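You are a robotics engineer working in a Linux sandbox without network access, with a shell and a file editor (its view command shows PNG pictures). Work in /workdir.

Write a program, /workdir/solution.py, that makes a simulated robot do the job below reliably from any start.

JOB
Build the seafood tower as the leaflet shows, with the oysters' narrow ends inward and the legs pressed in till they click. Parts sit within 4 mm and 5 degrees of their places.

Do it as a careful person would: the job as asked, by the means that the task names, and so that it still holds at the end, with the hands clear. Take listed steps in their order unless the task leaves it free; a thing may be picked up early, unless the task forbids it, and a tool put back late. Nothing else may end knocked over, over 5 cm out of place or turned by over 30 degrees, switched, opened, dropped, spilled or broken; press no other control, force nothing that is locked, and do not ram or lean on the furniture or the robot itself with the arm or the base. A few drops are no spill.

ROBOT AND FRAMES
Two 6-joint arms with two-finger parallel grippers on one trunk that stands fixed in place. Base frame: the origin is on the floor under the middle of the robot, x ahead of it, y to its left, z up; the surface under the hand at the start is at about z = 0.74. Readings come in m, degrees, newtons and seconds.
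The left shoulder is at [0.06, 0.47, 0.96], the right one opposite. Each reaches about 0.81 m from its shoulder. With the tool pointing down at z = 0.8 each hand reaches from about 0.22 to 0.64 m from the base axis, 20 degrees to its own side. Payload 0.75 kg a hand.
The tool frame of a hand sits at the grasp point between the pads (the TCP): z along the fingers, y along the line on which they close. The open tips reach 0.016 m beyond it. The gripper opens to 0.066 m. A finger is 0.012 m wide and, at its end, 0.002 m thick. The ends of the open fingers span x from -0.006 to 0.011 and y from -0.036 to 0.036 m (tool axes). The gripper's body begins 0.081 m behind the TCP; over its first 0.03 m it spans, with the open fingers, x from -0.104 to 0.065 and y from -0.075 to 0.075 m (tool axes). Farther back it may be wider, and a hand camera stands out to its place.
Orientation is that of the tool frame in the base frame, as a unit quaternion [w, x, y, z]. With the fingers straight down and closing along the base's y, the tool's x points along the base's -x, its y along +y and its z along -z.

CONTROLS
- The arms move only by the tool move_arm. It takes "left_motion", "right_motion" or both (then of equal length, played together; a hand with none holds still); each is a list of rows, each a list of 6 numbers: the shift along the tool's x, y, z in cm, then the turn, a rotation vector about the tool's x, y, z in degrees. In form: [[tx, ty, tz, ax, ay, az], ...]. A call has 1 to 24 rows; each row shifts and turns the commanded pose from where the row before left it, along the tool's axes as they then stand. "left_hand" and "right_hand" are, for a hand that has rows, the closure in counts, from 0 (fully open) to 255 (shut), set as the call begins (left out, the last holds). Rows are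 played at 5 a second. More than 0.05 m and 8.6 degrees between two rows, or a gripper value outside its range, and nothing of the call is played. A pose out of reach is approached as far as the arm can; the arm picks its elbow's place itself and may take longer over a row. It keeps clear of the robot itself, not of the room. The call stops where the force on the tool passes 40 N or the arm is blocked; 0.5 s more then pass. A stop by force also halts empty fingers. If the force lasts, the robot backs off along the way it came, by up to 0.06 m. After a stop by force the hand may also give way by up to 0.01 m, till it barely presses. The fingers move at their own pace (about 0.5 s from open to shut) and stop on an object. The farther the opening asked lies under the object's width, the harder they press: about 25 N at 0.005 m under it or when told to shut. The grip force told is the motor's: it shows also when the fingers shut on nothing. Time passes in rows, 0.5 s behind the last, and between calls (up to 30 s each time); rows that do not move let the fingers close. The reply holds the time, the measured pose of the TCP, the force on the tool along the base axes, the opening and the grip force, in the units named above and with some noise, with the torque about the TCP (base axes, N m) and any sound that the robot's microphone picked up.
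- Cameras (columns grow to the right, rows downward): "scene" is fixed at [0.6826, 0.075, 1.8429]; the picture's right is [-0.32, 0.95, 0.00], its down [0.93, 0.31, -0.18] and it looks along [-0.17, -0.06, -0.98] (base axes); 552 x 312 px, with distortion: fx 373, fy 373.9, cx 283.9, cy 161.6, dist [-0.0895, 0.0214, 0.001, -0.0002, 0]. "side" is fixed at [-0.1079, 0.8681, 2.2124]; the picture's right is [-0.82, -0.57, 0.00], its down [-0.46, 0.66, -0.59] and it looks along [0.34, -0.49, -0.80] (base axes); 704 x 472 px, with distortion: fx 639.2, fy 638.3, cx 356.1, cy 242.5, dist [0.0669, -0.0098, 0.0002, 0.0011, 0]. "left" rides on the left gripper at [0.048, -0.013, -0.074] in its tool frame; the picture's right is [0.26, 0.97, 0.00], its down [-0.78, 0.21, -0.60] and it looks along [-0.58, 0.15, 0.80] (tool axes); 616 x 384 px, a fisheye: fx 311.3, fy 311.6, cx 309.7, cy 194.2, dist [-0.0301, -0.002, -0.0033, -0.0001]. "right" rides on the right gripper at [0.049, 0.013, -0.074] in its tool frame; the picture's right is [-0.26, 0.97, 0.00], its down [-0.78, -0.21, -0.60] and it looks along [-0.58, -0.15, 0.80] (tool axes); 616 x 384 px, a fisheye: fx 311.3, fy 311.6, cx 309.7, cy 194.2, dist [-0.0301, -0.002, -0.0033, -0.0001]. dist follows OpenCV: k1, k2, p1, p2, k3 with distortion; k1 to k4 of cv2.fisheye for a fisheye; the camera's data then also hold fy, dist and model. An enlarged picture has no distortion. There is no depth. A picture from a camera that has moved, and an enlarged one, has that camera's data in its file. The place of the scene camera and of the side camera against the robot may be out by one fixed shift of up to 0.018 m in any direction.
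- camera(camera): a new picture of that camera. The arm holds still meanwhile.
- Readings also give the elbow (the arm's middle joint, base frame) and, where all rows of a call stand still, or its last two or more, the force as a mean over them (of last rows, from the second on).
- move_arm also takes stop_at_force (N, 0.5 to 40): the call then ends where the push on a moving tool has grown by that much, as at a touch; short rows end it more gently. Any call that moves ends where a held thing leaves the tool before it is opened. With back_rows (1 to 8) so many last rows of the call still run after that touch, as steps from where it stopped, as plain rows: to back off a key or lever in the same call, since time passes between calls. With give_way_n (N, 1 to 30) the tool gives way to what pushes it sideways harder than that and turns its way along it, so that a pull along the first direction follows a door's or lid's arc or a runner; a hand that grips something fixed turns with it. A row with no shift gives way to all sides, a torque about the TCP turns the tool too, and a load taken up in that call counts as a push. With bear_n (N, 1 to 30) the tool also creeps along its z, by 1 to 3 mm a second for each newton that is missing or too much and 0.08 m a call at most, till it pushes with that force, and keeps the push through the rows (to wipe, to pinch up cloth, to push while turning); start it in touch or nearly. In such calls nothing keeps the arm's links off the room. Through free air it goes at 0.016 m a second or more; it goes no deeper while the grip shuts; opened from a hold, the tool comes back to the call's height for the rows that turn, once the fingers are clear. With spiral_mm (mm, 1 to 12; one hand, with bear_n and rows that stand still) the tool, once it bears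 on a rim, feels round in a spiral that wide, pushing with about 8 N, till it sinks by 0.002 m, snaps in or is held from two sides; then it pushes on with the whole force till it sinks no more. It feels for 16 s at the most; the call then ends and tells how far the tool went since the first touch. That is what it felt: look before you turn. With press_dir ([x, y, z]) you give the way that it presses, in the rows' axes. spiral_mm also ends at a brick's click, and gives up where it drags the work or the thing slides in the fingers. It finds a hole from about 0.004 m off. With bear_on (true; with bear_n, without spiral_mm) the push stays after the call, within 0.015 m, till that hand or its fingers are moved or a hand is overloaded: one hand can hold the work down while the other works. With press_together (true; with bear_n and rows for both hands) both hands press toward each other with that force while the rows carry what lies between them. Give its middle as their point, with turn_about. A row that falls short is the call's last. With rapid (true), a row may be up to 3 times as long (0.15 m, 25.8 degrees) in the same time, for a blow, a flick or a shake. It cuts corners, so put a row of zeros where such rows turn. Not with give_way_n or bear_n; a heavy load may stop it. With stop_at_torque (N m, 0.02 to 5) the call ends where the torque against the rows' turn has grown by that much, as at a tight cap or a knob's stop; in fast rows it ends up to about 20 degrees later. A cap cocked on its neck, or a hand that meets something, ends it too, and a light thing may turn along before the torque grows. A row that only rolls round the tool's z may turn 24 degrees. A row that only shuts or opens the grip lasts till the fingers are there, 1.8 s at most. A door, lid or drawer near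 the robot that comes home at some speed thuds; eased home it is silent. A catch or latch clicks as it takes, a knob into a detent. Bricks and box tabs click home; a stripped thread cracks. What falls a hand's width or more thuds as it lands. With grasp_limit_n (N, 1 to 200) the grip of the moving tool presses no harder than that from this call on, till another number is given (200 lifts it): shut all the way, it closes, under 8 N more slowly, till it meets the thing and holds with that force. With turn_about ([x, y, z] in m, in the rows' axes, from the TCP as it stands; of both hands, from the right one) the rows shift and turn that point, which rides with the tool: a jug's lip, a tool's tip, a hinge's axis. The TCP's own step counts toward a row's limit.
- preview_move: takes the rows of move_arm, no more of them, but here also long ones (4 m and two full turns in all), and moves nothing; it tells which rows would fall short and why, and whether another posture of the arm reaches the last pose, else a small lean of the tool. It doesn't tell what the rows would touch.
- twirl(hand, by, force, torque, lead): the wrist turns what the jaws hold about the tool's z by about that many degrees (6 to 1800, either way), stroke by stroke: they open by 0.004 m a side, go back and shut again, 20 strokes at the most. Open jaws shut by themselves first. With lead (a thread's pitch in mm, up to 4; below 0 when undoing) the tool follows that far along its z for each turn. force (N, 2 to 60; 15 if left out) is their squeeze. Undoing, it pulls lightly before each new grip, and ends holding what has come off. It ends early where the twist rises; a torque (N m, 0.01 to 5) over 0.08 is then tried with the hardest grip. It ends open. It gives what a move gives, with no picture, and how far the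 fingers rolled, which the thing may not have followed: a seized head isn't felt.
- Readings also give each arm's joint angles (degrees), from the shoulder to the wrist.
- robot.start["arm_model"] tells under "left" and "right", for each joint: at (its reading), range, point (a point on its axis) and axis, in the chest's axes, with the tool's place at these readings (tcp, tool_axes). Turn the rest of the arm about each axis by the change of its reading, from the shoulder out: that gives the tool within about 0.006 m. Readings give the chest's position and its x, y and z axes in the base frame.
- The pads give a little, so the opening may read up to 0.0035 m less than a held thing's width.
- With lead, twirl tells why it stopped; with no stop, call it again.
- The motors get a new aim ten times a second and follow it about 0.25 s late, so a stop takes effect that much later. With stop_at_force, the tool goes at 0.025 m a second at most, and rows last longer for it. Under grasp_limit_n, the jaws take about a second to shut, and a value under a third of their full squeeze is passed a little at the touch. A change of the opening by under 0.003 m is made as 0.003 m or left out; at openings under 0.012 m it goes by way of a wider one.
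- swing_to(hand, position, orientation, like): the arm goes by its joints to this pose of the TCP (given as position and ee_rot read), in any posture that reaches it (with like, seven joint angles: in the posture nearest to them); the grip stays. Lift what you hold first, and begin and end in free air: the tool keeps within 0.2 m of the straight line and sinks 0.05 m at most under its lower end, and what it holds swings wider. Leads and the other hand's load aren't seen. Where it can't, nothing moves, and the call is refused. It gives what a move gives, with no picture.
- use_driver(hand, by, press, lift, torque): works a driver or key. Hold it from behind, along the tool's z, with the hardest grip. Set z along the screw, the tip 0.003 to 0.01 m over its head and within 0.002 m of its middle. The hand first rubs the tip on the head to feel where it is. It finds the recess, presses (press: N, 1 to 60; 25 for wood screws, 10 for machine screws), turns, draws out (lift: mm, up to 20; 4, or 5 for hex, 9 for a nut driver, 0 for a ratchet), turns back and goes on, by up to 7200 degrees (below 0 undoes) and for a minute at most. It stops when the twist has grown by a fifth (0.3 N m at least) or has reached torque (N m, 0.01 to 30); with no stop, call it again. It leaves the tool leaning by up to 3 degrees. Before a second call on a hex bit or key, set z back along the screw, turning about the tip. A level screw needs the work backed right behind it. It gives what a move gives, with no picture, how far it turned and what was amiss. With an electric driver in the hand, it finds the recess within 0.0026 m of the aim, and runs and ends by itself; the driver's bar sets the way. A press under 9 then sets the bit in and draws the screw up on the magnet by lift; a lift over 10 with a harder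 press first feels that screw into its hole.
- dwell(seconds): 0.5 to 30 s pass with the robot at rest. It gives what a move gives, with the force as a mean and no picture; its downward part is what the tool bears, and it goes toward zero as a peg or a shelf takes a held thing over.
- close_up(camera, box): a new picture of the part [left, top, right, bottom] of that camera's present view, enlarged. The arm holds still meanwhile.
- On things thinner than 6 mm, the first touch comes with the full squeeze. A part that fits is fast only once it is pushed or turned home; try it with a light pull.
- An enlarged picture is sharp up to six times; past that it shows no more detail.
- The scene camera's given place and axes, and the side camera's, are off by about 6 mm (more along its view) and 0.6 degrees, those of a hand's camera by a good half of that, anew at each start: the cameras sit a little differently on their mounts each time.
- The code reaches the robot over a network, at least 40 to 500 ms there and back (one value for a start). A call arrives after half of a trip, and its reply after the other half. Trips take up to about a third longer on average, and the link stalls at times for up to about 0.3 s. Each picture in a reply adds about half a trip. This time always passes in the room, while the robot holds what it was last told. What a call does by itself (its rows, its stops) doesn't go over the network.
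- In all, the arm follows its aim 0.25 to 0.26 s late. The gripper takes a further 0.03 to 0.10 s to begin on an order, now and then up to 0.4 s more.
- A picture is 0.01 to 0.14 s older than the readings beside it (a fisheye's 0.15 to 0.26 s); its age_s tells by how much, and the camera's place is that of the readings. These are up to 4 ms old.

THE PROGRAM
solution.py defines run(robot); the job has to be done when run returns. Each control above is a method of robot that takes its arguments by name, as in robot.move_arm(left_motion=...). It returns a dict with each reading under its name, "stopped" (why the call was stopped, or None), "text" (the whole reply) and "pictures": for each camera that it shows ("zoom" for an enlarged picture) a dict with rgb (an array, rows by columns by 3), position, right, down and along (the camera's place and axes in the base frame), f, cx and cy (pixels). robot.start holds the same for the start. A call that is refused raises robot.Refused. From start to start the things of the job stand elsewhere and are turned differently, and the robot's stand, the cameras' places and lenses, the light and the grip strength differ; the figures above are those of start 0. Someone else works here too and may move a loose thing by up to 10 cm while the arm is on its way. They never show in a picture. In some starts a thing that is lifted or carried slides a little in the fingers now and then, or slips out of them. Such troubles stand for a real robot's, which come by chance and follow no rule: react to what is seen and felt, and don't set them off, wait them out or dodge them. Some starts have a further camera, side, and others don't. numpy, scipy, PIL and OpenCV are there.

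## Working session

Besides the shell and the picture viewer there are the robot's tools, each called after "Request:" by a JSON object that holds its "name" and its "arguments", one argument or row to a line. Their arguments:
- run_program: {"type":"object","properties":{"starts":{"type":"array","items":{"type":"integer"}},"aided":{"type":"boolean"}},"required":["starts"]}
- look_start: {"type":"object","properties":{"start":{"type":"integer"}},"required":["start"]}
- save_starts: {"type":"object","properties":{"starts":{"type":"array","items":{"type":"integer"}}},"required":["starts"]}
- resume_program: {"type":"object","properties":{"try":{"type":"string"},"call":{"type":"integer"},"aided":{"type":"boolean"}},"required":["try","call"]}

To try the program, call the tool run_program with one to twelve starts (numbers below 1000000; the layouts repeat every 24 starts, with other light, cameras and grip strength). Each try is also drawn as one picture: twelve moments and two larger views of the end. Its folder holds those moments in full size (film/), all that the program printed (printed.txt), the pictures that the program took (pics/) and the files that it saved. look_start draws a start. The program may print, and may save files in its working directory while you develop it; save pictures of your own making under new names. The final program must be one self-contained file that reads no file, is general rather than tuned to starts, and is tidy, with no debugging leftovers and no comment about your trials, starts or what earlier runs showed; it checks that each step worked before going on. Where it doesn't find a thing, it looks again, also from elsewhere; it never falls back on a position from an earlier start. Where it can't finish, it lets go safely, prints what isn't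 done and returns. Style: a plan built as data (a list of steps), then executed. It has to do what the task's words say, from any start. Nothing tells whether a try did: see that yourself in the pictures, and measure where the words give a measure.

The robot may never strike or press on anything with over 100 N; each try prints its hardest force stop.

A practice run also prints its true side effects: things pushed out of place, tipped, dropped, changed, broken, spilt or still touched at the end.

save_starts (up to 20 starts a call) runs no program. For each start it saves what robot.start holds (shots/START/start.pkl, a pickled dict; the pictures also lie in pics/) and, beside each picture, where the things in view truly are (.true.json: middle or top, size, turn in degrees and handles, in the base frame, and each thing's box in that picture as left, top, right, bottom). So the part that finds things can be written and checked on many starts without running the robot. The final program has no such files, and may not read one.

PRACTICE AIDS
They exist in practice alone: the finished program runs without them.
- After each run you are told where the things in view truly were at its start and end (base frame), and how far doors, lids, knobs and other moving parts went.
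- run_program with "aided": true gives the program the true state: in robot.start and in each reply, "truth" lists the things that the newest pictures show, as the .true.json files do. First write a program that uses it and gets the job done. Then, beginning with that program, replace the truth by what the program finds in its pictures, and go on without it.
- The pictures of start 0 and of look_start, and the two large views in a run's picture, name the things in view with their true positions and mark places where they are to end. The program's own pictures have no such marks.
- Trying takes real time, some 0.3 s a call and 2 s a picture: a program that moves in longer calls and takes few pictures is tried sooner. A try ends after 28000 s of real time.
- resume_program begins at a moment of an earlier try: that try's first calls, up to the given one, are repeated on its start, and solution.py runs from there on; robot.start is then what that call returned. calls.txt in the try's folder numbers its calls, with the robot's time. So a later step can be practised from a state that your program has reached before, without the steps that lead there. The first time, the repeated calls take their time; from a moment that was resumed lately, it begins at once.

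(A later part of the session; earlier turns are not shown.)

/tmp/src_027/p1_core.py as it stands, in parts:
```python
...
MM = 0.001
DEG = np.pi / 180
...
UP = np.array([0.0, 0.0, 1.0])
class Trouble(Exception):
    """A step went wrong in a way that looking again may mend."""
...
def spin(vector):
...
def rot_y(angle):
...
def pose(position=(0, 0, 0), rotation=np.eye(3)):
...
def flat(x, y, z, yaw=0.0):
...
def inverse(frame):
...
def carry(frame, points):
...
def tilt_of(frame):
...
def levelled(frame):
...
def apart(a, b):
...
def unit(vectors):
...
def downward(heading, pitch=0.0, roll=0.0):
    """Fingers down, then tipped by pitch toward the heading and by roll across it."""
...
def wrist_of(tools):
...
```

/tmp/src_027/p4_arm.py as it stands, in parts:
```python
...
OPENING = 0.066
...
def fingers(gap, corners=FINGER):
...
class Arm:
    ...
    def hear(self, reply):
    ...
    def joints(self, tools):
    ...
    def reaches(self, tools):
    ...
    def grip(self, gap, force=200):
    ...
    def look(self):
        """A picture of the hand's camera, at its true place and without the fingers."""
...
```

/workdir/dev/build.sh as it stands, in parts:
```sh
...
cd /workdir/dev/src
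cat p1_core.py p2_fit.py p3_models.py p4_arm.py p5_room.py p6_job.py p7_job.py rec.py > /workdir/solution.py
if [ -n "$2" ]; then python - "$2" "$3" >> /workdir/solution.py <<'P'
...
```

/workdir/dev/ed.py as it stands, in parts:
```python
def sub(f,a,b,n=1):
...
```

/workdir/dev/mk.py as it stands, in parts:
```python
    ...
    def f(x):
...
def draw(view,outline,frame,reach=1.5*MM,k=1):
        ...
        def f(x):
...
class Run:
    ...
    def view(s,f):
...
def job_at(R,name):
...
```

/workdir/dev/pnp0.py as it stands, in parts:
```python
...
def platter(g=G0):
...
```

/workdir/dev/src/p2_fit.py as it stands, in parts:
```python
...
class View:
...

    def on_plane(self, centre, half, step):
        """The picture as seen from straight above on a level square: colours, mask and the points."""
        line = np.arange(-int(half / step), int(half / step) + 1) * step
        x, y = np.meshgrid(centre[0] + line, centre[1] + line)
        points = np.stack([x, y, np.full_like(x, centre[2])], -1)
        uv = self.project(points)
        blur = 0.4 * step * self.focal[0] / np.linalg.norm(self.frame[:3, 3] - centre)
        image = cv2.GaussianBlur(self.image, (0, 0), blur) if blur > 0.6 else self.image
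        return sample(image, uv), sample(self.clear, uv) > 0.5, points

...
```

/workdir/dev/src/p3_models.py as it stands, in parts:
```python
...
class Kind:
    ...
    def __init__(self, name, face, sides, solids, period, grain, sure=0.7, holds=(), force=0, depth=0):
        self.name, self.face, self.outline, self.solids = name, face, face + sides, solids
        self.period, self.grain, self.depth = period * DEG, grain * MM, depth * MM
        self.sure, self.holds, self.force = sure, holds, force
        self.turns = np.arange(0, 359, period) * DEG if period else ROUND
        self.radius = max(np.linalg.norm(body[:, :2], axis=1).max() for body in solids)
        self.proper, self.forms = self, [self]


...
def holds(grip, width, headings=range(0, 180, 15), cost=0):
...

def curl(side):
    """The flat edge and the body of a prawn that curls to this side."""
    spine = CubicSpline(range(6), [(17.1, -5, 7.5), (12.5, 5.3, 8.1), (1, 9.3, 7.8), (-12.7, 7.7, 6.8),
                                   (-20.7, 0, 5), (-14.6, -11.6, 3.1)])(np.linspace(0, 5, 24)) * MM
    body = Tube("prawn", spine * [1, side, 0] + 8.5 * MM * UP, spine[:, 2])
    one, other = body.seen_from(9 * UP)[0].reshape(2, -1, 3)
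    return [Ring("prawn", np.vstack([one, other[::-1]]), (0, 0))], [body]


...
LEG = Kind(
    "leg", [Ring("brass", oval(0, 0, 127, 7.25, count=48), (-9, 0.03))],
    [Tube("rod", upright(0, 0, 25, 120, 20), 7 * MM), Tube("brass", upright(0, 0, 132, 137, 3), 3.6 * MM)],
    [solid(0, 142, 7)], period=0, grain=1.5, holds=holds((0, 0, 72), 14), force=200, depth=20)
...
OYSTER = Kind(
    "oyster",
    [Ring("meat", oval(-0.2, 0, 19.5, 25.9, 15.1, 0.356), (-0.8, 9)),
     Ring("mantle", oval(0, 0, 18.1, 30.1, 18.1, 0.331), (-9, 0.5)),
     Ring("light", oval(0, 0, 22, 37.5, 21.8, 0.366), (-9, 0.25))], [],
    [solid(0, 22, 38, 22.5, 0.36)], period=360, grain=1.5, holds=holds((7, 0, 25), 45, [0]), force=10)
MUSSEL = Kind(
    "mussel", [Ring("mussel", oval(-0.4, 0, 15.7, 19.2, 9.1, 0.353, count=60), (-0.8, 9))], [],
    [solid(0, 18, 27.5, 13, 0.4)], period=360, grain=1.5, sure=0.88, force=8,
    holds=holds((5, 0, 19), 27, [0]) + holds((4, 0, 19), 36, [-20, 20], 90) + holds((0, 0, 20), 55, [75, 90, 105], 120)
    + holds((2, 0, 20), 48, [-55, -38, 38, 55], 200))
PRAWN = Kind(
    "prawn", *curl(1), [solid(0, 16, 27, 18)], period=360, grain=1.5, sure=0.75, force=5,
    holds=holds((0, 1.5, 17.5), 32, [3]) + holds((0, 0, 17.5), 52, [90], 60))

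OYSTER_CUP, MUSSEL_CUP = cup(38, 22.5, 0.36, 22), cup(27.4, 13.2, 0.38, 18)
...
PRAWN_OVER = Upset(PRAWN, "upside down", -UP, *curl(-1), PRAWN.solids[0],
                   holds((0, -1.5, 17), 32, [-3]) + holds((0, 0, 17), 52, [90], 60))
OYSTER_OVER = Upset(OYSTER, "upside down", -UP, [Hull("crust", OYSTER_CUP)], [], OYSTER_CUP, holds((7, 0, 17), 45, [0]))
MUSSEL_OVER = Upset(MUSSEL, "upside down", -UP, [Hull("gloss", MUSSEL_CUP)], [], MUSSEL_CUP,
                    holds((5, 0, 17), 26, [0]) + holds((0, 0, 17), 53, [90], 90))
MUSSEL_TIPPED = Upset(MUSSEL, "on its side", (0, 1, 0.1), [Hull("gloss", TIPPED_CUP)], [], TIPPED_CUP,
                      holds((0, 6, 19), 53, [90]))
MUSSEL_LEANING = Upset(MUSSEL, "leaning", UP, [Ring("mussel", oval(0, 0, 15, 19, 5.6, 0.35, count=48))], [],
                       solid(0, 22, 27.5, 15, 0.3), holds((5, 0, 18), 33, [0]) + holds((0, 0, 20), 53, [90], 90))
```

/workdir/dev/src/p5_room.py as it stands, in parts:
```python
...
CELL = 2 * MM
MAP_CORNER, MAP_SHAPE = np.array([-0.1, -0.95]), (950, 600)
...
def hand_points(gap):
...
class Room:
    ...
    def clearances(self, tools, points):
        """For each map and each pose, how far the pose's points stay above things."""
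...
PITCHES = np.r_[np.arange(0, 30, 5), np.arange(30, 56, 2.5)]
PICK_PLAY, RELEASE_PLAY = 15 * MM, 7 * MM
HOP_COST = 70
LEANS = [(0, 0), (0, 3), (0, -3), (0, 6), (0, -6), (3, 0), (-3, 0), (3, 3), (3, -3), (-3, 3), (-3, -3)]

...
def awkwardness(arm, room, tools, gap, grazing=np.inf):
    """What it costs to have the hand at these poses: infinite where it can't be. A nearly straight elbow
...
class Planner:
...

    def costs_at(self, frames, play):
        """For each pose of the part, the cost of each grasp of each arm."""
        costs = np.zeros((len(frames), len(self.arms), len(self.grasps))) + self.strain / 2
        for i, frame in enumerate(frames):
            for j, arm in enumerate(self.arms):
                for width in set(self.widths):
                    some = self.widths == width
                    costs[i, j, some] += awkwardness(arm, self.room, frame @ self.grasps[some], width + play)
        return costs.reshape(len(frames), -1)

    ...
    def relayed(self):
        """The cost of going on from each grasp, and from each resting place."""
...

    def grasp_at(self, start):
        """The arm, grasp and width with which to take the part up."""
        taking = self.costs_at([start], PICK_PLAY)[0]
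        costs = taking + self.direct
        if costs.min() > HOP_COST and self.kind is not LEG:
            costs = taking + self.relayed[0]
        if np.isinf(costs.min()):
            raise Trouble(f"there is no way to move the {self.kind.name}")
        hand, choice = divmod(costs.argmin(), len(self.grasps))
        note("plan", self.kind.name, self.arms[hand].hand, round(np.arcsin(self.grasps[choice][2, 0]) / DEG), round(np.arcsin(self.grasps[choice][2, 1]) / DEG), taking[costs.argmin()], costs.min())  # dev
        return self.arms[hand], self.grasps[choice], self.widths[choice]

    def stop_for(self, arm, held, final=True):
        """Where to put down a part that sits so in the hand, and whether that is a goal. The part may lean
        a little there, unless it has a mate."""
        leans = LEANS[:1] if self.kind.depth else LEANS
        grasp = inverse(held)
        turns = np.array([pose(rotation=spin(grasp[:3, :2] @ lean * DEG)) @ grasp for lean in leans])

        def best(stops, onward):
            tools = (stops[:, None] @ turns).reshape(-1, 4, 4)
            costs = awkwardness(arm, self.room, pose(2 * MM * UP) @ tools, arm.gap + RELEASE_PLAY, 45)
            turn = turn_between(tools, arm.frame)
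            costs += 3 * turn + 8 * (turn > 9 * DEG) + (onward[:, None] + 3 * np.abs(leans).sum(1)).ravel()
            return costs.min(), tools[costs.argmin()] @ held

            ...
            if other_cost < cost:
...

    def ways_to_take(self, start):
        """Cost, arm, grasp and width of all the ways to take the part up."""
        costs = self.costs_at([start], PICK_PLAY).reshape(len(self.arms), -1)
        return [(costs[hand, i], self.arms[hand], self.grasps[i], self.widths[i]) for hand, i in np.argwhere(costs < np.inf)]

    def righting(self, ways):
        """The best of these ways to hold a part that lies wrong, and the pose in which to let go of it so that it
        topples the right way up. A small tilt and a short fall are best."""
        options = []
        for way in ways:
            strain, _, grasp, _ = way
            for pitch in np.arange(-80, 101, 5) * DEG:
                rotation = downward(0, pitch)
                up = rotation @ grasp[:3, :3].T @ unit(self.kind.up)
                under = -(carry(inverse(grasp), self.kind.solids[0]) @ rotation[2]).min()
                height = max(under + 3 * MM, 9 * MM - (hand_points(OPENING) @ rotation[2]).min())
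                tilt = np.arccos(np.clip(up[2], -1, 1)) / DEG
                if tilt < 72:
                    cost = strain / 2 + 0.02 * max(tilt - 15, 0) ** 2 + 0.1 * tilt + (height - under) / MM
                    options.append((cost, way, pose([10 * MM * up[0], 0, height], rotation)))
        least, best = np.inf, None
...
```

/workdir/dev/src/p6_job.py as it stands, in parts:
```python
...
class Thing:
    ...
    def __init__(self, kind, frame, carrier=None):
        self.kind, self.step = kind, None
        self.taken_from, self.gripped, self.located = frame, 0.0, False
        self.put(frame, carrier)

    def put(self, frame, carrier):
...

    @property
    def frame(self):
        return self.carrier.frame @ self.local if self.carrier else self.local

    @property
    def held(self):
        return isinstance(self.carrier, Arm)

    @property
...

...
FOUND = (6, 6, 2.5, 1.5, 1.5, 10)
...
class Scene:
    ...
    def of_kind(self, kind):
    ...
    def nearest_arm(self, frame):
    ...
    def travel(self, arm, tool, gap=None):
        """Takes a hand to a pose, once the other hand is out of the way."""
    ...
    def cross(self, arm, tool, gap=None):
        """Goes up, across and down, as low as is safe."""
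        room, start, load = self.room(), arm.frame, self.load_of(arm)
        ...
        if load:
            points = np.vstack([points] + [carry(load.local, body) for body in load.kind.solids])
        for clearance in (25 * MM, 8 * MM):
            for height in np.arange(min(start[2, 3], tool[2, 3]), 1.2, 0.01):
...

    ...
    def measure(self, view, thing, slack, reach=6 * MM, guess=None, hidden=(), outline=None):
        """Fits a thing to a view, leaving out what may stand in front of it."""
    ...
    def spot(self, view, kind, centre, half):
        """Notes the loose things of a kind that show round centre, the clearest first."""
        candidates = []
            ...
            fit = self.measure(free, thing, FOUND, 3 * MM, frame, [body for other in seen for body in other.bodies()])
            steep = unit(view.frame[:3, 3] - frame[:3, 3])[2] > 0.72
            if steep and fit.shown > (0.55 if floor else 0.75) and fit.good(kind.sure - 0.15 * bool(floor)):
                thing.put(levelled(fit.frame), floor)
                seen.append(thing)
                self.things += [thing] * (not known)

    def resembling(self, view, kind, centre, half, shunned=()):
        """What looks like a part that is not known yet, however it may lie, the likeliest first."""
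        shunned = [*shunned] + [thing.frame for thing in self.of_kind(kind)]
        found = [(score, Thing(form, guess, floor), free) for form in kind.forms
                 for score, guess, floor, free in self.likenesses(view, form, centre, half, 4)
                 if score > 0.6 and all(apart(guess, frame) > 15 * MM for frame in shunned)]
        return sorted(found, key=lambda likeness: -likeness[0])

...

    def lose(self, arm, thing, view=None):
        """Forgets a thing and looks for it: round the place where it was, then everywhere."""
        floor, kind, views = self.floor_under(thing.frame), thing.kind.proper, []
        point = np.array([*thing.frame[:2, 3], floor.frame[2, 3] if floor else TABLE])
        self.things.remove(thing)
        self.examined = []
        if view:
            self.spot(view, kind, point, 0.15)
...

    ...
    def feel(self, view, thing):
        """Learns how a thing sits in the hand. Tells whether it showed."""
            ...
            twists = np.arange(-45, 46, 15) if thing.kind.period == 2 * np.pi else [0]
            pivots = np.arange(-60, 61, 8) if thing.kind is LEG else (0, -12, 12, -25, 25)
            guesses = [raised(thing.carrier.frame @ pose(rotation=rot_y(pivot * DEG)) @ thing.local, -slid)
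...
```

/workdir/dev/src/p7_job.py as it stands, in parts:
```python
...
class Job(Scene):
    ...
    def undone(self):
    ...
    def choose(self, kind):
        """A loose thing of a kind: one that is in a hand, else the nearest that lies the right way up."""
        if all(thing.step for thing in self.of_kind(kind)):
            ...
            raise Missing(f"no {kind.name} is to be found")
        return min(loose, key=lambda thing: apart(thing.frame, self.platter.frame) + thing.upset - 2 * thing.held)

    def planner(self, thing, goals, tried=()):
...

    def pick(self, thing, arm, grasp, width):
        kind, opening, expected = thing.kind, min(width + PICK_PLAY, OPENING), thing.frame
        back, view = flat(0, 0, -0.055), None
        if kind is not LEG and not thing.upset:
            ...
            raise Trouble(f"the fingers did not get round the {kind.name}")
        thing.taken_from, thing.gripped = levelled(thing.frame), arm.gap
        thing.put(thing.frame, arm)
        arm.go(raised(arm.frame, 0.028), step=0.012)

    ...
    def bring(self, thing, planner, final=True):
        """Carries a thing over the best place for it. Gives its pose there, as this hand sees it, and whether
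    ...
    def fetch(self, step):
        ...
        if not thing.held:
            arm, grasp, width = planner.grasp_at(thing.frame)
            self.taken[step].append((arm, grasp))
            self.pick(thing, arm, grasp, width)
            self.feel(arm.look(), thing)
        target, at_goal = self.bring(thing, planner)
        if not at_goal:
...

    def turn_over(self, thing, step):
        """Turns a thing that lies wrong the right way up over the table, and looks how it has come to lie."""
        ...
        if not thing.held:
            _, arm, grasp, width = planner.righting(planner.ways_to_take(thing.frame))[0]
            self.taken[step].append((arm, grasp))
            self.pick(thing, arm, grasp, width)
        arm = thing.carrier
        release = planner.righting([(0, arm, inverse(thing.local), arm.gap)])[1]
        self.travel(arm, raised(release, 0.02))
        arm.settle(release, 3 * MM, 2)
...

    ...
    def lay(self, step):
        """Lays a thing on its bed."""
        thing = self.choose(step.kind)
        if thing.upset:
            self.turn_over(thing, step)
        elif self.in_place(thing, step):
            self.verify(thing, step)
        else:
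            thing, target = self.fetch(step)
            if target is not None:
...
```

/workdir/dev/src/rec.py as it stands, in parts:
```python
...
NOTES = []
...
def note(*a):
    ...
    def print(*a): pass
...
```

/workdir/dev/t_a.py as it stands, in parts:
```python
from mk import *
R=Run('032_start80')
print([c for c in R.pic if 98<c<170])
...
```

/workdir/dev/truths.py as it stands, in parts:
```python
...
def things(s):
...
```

View /workdir/viz/a.png

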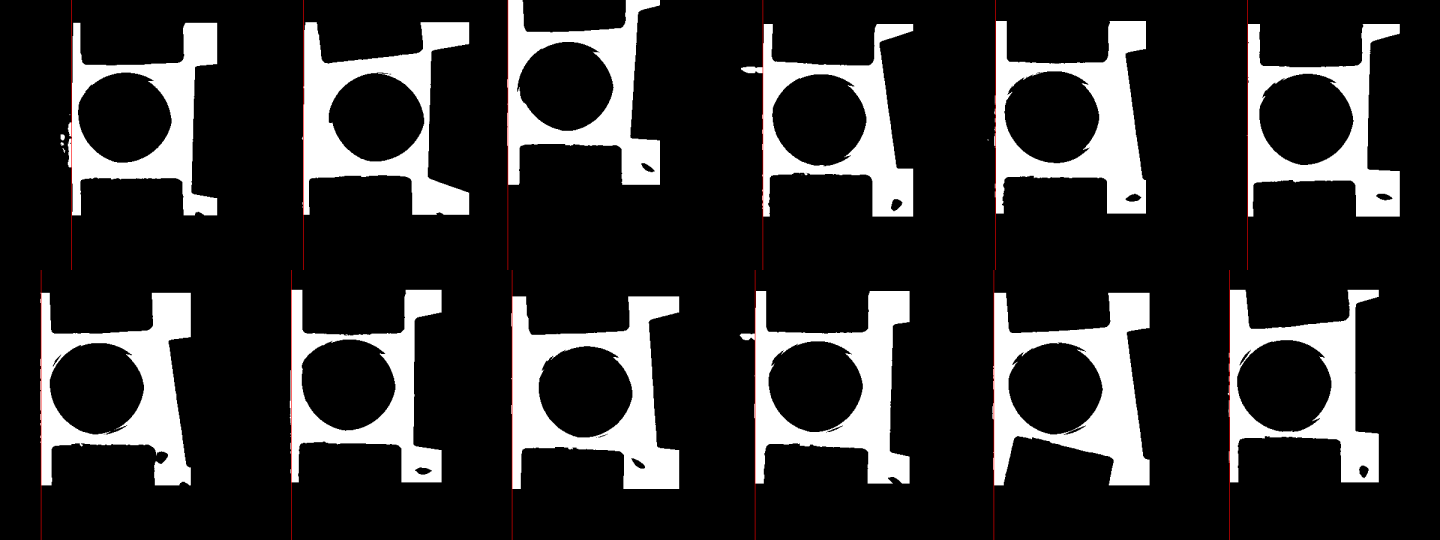

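```bash
cd /workdir/dev; cp -r src /tmp/src_032; cat ed.py; cat > e1.py <<'E'
from ed import *
# rough holds
sub('p3_models.py','''def curl(side):''','''def awry(length, width, height, cost):
    """Holds on an oval body at the headings between its axes, for when no better one can be had."""
    return [hold for heading in (22, 45, 68) for hold in
            holds((0, 0, height), round(np.hypot(length * np.sin(heading * DEG), width * np.cos(heading * DEG))),
                  [heading, -heading], cost)]


def curl(side):''')
sub('p3_models.py','''holds((0, 0, 17.5), 52, [90], 60))
''','''holds((0, 0, 17.5), 52, [90], 60) + awry(52, 34, 17.5, 260))
''')
sub('p3_models.py','''holds((0, 0, 17), 52, [90], 60))
''','''holds((0, 0, 17), 52, [90], 60) + awry(52, 34, 17, 260))
''')
sub('p3_models.py','''holds((0, 0, 17), 53, [90], 90))
MUSSEL_TIPPED''','''holds((0, 0, 17), 53, [90], 90) + awry(55, 27, 17, 260))
MUSSEL_TIPPED''')
sub('p3_models.py','''holds((0, 6, 19), 53, [90]))''','''holds((0, 6, 19), 53, [90]) + holds((0, 0, 19), 22, [0], 60) + awry(55, 22, 19, 260))''')
sub('p3_models.py','''holds((5, 0, 18), 33, [0]) + holds((0, 0, 20), 53, [90], 90))''','''
                       holds((5, 0, 18), 33, [0]) + holds((0, 0, 20), 53, [90], 90) + awry(55, 30, 19, 260))''')
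sub('p3_models.py','''0.3), \n''','''0.3),\n''')
# planner
sub('p5_room.py','''PICK_PLAY, RELEASE_PLAY = 15 * MM, 7 * MM
HOP_COST = 70
''','''PICK_PLAY, RELEASE_PLAY = 15 * MM, 7 * MM
HOP_COST, SQUEEZE_COST = 70, 200
''')
sub('p5_room.py','''    def costs_at(self, frames, play):''','''    def costs_at(self, frames, play, grazing=np.inf):''')
sub('p5_room.py','''frame @ self.grasps[some], width + play)''','''frame @ self.grasps[some], width + play, grazing)''')
s=open('src/p5_room.py').read()
a=s.index('    def grasp_at(self, start):'); b=s.index('    def stop_for(')
s=s[:a]+'''    def ways_to_take(self, start):
        """The cost of each grasp on the part where it lies, and the way itself: arm, grasp, width and opening.
        Where room is short the fingers squeeze in with less play."""
        roomy, tight = self.costs_at([start], PICK_PLAY)[0], self.costs_at([start], RELEASE_PLAY, 60)[0] + SQUEEZE_COST
        plays = np.where(roomy < tight, PICK_PLAY, RELEASE_PLAY).reshape(len(self.arms), -1)
        return np.minimum(roomy, tight), [(arm, grasp, width, min(width + play, OPENING)) for arm, row in zip(self.arms, plays)
                                          for grasp, width, play in zip(self.grasps, self.widths, row)]

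    def way_to_move(self, start):
        """The way to take the part up that brings it to a goal most easily."""
        taking, ways = self.ways_to_take(start)
        costs = taking + self.direct
        if costs.min() > HOP_COST and self.kind is not LEG:
            costs = taking + self.relayed[0]
        if np.isinf(costs.min()):
            raise Trouble(f"there is no way to move the {self.kind.name}")
        way = ways[costs.argmin()]; note("plan", self.kind.name, way[0].hand, round(np.arcsin(way[1][2, 0]) / DEG), round(np.arcsin(way[1][2, 1]) / DEG), way[2] / MM, way[3] / MM, taking[costs.argmin()], costs.min())  # dev
        return ways[costs.argmin()]

'''+s[b:]
a=s.rindex('    def ways_to_take(self, start):')
s=s[:a]+'''    def righting(self, costs, ways):
        """The best of these ways to hold a part that lies wrong, and the pose in which to let go of it so that it
        topples the right way up. A small tilt and a short fall are best; at worst it only comes to lie more handily."""
        rotations = np.array([downward(0, pitch) for pitch in np.arange(-80, 101, 5) * DEG])
        lowest = 9 * MM - (rotations[:, 2] @ hand_points(OPENING).T).min(1)
        options = []
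        for index in np.flatnonzero(np.isfinite(costs)):
            held = inverse(ways[index][1])
            ups = rotations @ held[:3, :3] @ unit(self.kind.up)
            unders = -(rotations[:, 2] @ carry(held, self.kind.solids[0]).T).min(1)
            heights, tilts = np.maximum(unders + 3 * MM, lowest), np.arccos(np.clip(ups[:, 2], -1, 1)) / DEG
            totals = costs[index] / 2 + 0.02 * np.maximum(tilts - 15, 0) ** 2 + 0.1 * tilts + (heights - unders) / MM
            options += zip(totals, [index] * len(ups), range(len(ups)), heights.round(3), 10 * MM * ups[:, 0].round())

        @cache
        def release(arm, pitch, height, aside):
            tools = self.rests @ pose([aside, 0, height], rotations[pitch])
            strains = awkwardness(arm, self.room, tools, OPENING)
            return strains.min(), tools[strains.argmin()]

        least, best = np.inf, None
        for cost, index, *how in sorted(options):
            if cost < least:
                strain, tool = release(ways[index][0], *how)
                if cost + strain < least:
                    least, best = cost + strain, (ways[index], tool)
        if best is None:
            raise Trouble(f"there is no way to turn the {self.kind.name}")
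        note("plan", "right", self.kind.name, best[0][0].hand, round(np.arcsin(best[0][1][2, 0]) / DEG), best[0][2] / MM, np.arctan2(-best[1][2, 0], -best[1][2, 2]) / DEG, "tilt", np.arccos(min(1, (best[1][:3, :3] @ best[0][1][:3, :3].T @ self.kind.up)[2])) / DEG, best[1][:3, 3] / MM, least)  # dev
        return best
'''
open('src/p5_room.py','w').write(s)
# job
sub('p7_job.py','''    def pick(self, thing, arm, grasp, width):
        kind, opening, expected = thing.kind, min(width + PICK_PLAY, OPENING), thing.frame
''','''    def pick(self, thing, step, arm, grasp, width, opening):
        self.taken[step].append((arm, grasp))
        kind, expected = thing.kind, thing.frame
''')
sub('p7_job.py','''            arm, grasp, width = planner.grasp_at(thing.frame)
            self.taken[step].append((arm, grasp))
            self.pick(thing, arm, grasp, width)
            self.feel(arm.look(), thing)
''','''            self.pick(thing, step, *planner.way_to_move(thing.frame))
            self.feel(thing.carrier.look(), thing)
''')
sub('p7_job.py','''            _, arm, grasp, width = planner.righting(planner.ways_to_take(thing.frame))[0]
            self.taken[step].append((arm, grasp))
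            self.pick(thing, arm, grasp, width)
        arm = thing.carrier
        release = planner.righting([(0, arm, inverse(thing.local), arm.gap)])[1]
''','''            self.pick(thing, step, *planner.righting(*planner.ways_to_take(thing.frame))[0])
        arm = thing.carrier
        release = planner.righting([0], [(arm, inverse(thing.local), arm.gap, OPENING)])[1]
''')
sub('p7_job.py','''        """A loose thing of a kind: one that is in a hand, else the nearest that lies the right way up."""''',
'''        """A loose thing of a kind: one that is in a hand, else the nearest that gives the least trouble."""''')
sub('p7_job.py','''apart(thing.frame, self.platter.frame) + thing.upset - 2 * thing.held)''','''apart(thing.frame, self.platter.frame) + thing.upset + 2 * thing.balky - 9 * thing.held)''')
sub('p7_job.py','''        thing = self.choose(step.kind)
        if thing.upset:
            self.turn_over(thing, step)
''','''        thing = self.choose(step.kind)
        thing.attempts += 1
        if thing.balky and not thing.held:
            self.lose(self.nearest_arm(thing.frame), thing, doubted=[thing.frame])
        elif thing.upset:
            self.turn_over(thing, step)
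''')
sub('p7_job.py','''        thing.taken_from, thing.gripped = levelled(thing.frame), arm.gap
''','''        thing.taken_from, thing.gripped, thing.attempts = levelled(thing.frame), arm.gap, 0
''')
# scene
sub('p6_job.py','''        self.taken_from, self.gripped, self.located = frame, 0.0, False
''','''        self.taken_from, self.gripped, self.located, self.attempts = frame, 0.0, False, 0
''')
sub('p6_job.py','''    @property
    def slipped(self):''','''    @property
    def balky(self):
        return self.attempts > 4

    @property
    def slipped(self):''')
sub('p6_job.py','''        """Goes up, across and down, as low as is safe."""''','''        """Goes up, across and down, as low as is safe even if a morsel swivels in the fingers."""''')
sub('p6_job.py','''            points = np.vstack([points] + [carry(load.local, body) for body in load.kind.solids])
''','''            swivels = [0] if load.kind.depth else [0, -50 * DEG, 50 * DEG]
            points = np.vstack([points] + [carry(load.local, body) @ rot_y(swivel)
                                           for body in load.kind.solids for swivel in swivels])
''')
sub('p6_job.py','''else (0, -12, 12, -25, 25)''','''else np.arange(-50, 51, 12.5)''')
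sub('p6_job.py','''            steep = unit(view.frame[:3, 3] - frame[:3, 3])[2] > 0.72
            if steep and fit.shown''','''            if view.is_over(frame) and fit.shown''')
sub('p6_job.py','''                self.things += [thing] * (not known)
''','''                self.things += [thing] * (not known)
        for thing in self.of_kind(kind):
            if self.surveyed and not (thing in seen or thing.step or thing.upset or thing.held) and view.is_over(thing.frame):
                fit = self.measure(view, thing, FOUND)
                if fit.shown > 0.9 and fit.share < 0.3:
                    note("gone", kind.name, thing.frame[:3, 3] / MM)  # dev
                    self.things.remove(thing)
''')
sub('p6_job.py','''        """Notes the loose things of a kind that show round centre, the clearest first."""''','''        """Notes the loose things of a kind that show round centre, the clearest first, and forgets those
        that are plainly gone."""''')
sub('p2_fit.py','''    def on_plane(self''','''    def is_over(self, frame):
        return unit(self.frame[:3, 3] - frame[:3, 3])[2] > 0.72

    def on_plane(self''')
sub('p6_job.py','''        """What looks like a part that is not known yet, however it may lie, the likeliest first."""
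''','''        """What on the table looks like a part that is not known yet, however it may lie, the likeliest first."""
        edge = MAP_CORNER[0] + CELL * np.argmax(self.bare.sum(0) > self.bare.sum(0).max() / 2)
''')
sub('p6_job.py','''if score > 0.6 and all(apart''','''if score > 0.6 and guess[0, 3] > edge + 3 * MM and all(apart''')
sub('p6_job.py','''    def lose(self, arm, thing, view=None):
        """Forgets a thing and looks for it: round the place where it was, then everywhere."""''','''    def lose(self, arm, thing, view=None, doubted=()):
        """Forgets a thing and looks for it: round the place where it was, then everywhere. Whatever only
        resembles it at a doubted place is passed over."""''')
sub('p6_job.py','''        self.things.remove(thing)
        self.examined = []
''','''        self.things.remove(thing)
        self.examined = [*doubted]
''')
E
python e1.py; ./build.sh x_all; sed -n 105,135p src/p3_models.py
```

```text
def sub(f,a,b,n=1):
    s=open('/workdir/dev/src/'+f).read(); assert s.count(a)>=1,(f,a); open('/workdir/dev/src/'+f,'w').write(s.replace(a,b) if n==0 else s.replace(a,b,n))
def between(f,a,b,new):
    s=open('/workdir/dev/src/'+f).read(); i=s.index(a); j=s.index(b,i+1) if b else len(s); open('/workdir/dev/src/'+f,'w').write(s[:i]+new+s[j:])
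    [Ring("pith", oval(0, 0, 23, 21.3), within=0.16)],
    [solid(0, 23, 23)], period=0, grain=2, sure=0.85, holds=holds((0, 0, 27), 46), force=5)
OYSTER = Kind(
    "oyster",
    [Ring("meat", oval(-0.2, 0, 19.5, 25.9, 15.1, 0.356), (-0.8, 9)),
     Ring("mantle", oval(0, 0, 18.1, 30.1, 18.1, 0.331), (-9, 0.5)),
     Ring("light", oval(0, 0, 22, 37.5, 21.8, 0.366), (-9, 0.25))], [],
    [solid(0, 22, 38, 22.5, 0.36)], period=360, grain=1.5, holds=holds((7, 0, 25), 45, [0]), force=10)
MUSSEL = Kind(
    "mussel", [Ring("mussel", oval(-0.4, 0, 15.7, 19.2, 9.1, 0.353, count=60), (-0.8, 9))], [],
    [solid(0, 18, 27.5, 13, 0.4)], period=360, grain=1.5, sure=0.88, force=8,
    holds=holds((5, 0, 19), 27, [0]) + holds((4, 0, 19), 36, [-20, 20], 90) + holds((0, 0, 20), 55, [75, 90, 105], 120)
    + holds((2, 0, 20), 48, [-55, -38, 38, 55], 200))
PRAWN = Kind(
    "prawn", *curl(1), [solid(0, 16, 27, 18)], period=360, grain=1.5, sure=0.75, force=5,
    holds=holds((0, 1.5, 17.5), 32, [3]) + holds((0, 0, 17.5), 52, [90], 60) + awry(52, 34, 17.5, 260))

OYSTER_CUP, MUSSEL_CUP = cup(38, 22.5, 0.36, 22), cup(27.4, 13.2, 0.38, 18)
TIPPED_CUP = carry(pose((0, 9 * MM, 13 * MM), rot_x(90 * DEG)), cup(26.8, 12.5, 0, 18))
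PRAWN_OVER = Upset(PRAWN, "upside down", -UP, *curl(-1), PRAWN.solids[0],
                   holds((0, -1.5, 17), 32, [-3]) + holds((0, 0, 17), 52, [90], 60) + awry(52, 34, 17, 260))
OYSTER_OVER = Upset(OYSTER, "upside down", -UP, [Hull("crust", OYSTER_CUP)], [], OYSTER_CUP, holds((7, 0, 17), 45, [0]))
MUSSEL_OVER = Upset(MUSSEL, "upside down", -UP, [Hull("gloss", MUSSEL_CUP)], [], MUSSEL_CUP,
                    holds((5, 0, 17), 26, [0]) + holds((0, 0, 17), 53, [90], 90) + awry(55, 27, 17, 260))
MUSSEL_TIPPED = Upset(MUSSEL, "on its side", (0, 1, 0.1), [Hull("gloss", TIPPED_CUP)], [], TIPPED_CUP,
                      holds((0, 6, 19), 53, [90]) + holds((0, 0, 19), 22, [0], 60) + awry(55, 22, 19, 260))
MUSSEL_LEANING = Upset(MUSSEL, "leaning", UP, [Ring("mussel", oval(0, 0, 15, 19, 5.6, 0.35, count=48))], [],
                       solid(0, 22, 27.5, 15, 0.3),
                       holds((5, 0, 18), 33, [0]) + holds((0, 0, 20), 53, [90], 90) + awry(55, 30, 19, 260))
```

```bash
cd /workdir/dev; cat > e2.py <<'E'
from ed import *
sub('p7_job.py','''        elif thing.upset:
            self.turn_over''','''        elif thing.upset or thing.balky:
            self.turn_over''')
sub('p3_models.py','''        self.proper, self.forms = self, [self]''','''        self.proper, self.forms, self.up = self, [self], UP''')
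E
python e2.py; cat > t_e.py <<'E'
from mk import *
import mk,time
for name in sys.argv[1:]:
    R=Run(name); st=[(k,o) for n,k,o in R.log if n=='state' and 'arms' in o][-1]; job=job_at(R,st[0])
    step=job.undone()[0]; print('==',name,step)
    for t in job.of_kind(step.kind):
        if t.step: continue
        base=job.of_kind(step.base)[0]; goals=[base.frame@step.place@flat(0,0,0,a) for a in step.kind.turns]; t0=time.time(); NOTES.clear()
        try:
            if t.upset: p=job.planner(t,[]); p.righting(*p.ways_to_take(t.frame))
            else: job.planner(t,goals).way_to_move(t.frame)
        except Trouble as e: note(e)
        print('  ',t.kind.name,(t.frame[:2,3]/MM).round(),NOTES,round(time.time()-t0,1))
E
OMP_NUM_THREADS=1 python t_e.py 032_start{71,73,76,77,78,79,82}
cat > t_f.py <<'E'
from mk import *
R=Run('032_start80'); job=job_at(R,92); f=[f for f in R.fits if f['pic']==103][0]; v=R.view(f); arm=job.arms[1]
arm.hear(R.calls[102][2]); t=min(job.of_kind(OYSTER),key=lambda t:apart(t.frame,f['guess'])); t.put(f['guess'],arm); t.gripped=arm.gap
print(job.feel(v,t),NOTES[-1]); cv2.imwrite('/workdir/viz/a.png',draw(v,OYSTER.outline,t.frame,k=1))
E
OMP_NUM_THREADS=1 python t_f.py
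```

```text
== 032_start71 lay mussel at 300 degrees on the small dish
   mussel [744. 264.] ['0 plan mussel left -50 0 55.00 66.00 133.33 395.39'] 1.2
   mussel [663. 370.] ['0 plan mussel left -15 0 27.00 42.00 8.79 151.65'] 1.2
   mussel [658.  50.] ['0 there is no way to move the mussel'] 0.9
== 032_start73 lay prawn at 240 degrees on the small dish
   prawn [457. 246.] ['0 plan prawn left 0 0 32.00 47.00 0.00 70.00'] 1.1
   prawn [204.  -2.] ['0 there is no way to move the prawn'] 1.4
== 032_start76 lay mussel at 300 degrees on the small dish
   mussel on its side [215.  82.] ['0 plan right mussel on its side left 10 53.00 55.00 tilt 18.46 [320. 106. 766.] 153.18'] 0.1
   mussel on its side [569. 235.] ['0 plan right mussel on its side left 5 53.00 55.00 tilt 23.65 [569.32 234.93 769.71] 9.33'] 0.1
   mussel on its side [697. 307.] ['0 plan right mussel on its side left -25 42.00 60.00 tilt 60.82 [288.93 110.93 769.  ] 129.16'] 0.0
== 032_start77 lay mussel at 60 degrees on the small dish
   mussel upside down [814. 236.] ['0 there is no way to turn the mussel upside down'] 0.1
   mussel on its side [264.  59.] ['0 plan right mussel on its side left 0 52.00 55.00 tilt 35.23 [554.  88. 766.] 100.41'] 0.1
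== 032_start78 lay prawn at 0 degrees on the small dish
   prawn [523. 259.] ['0 plan prawn left 0 0 32.00 47.00 0.00 77.29'] 1.2
   prawn [524. 342.] ['0 plan prawn left 0 0 32.00 47.00 0.00 77.29'] 1.3
   prawn [492.  92.] ['0 plan prawn left 5 0 50.00 65.00 162.00 372.00'] 1.3
== 032_start79 lay mussel at 60 degrees on the small dish
   mussel upside down [674. 368.] ['0 plan right mussel upside down left 45 26.00 70.00 tilt 65.00 [683.99 370.59 787.68] 88.52'] 0.1
   mussel on its side [ 198. -149.] ['0 there is no way to turn the mussel on its side'] 0.0
== 032_start82 lay mussel at 180 degrees on the small dish
   mussel on its side [744. 261.] ['0 plan right mussel on its side left -40 42.00 70.00 tilt 63.89 [547.    43.34 785.  ] 160.82'] 0.0
True 0 held [15.33 -0.6  -5.97] [ -2.07 -35.96   1.3 ]
```

```bash
cd /workdir/dev; cat > src/x_fall.py <<'E'
def setup(job):
    rng = np.random.default_rng(int(job.platter.frame[0, 3] * 1e6)); left = {PRAWN: 1, MUSSEL: 2}; bring = job.bring
    fresh = [t.frame for t in job.things if t.kind in left]
    def dropping(thing, planner, final=True):
        arm = thing.carrier; near = [i for i, f in enumerate(fresh) if apart(f, thing.taken_from) < .012]
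        if left.get(thing.kind) and near and thing.taken_from[0, 3] < .72:
            room = job.room(); p = thing.frame[:3, 3] + [-.02, -.02, rng.uniform(.13, .2)]; fresh.pop(near[0])
            for _ in range(400):
                R = spin(unit(rng.normal(size=3) * [1, 1, 0]) * rng.uniform(20, 90) * DEG) @ arm.frame[:3, :3]; tool = pose(p, R)
                if arm.reaches(tool) and arm.joints(tool)[2] > 40 * DEG and room.clearances(tool, hand_points(OPENING)).min() > .03 and wrist_of(tool)[0] > .3:
                    left[thing.kind] -= 1
                    job.travel(arm, tool); arm.grip(OPENING); arm.grip(0); note('DROP', thing.kind.name, tilt_of(thing.frame) / DEG, p / MM)
                    raise Trouble('injected drop')
        return bring(thing, planner, final)
    job.bring = dropping
E
./build.sh x_fall
```

```text
(no output)
```

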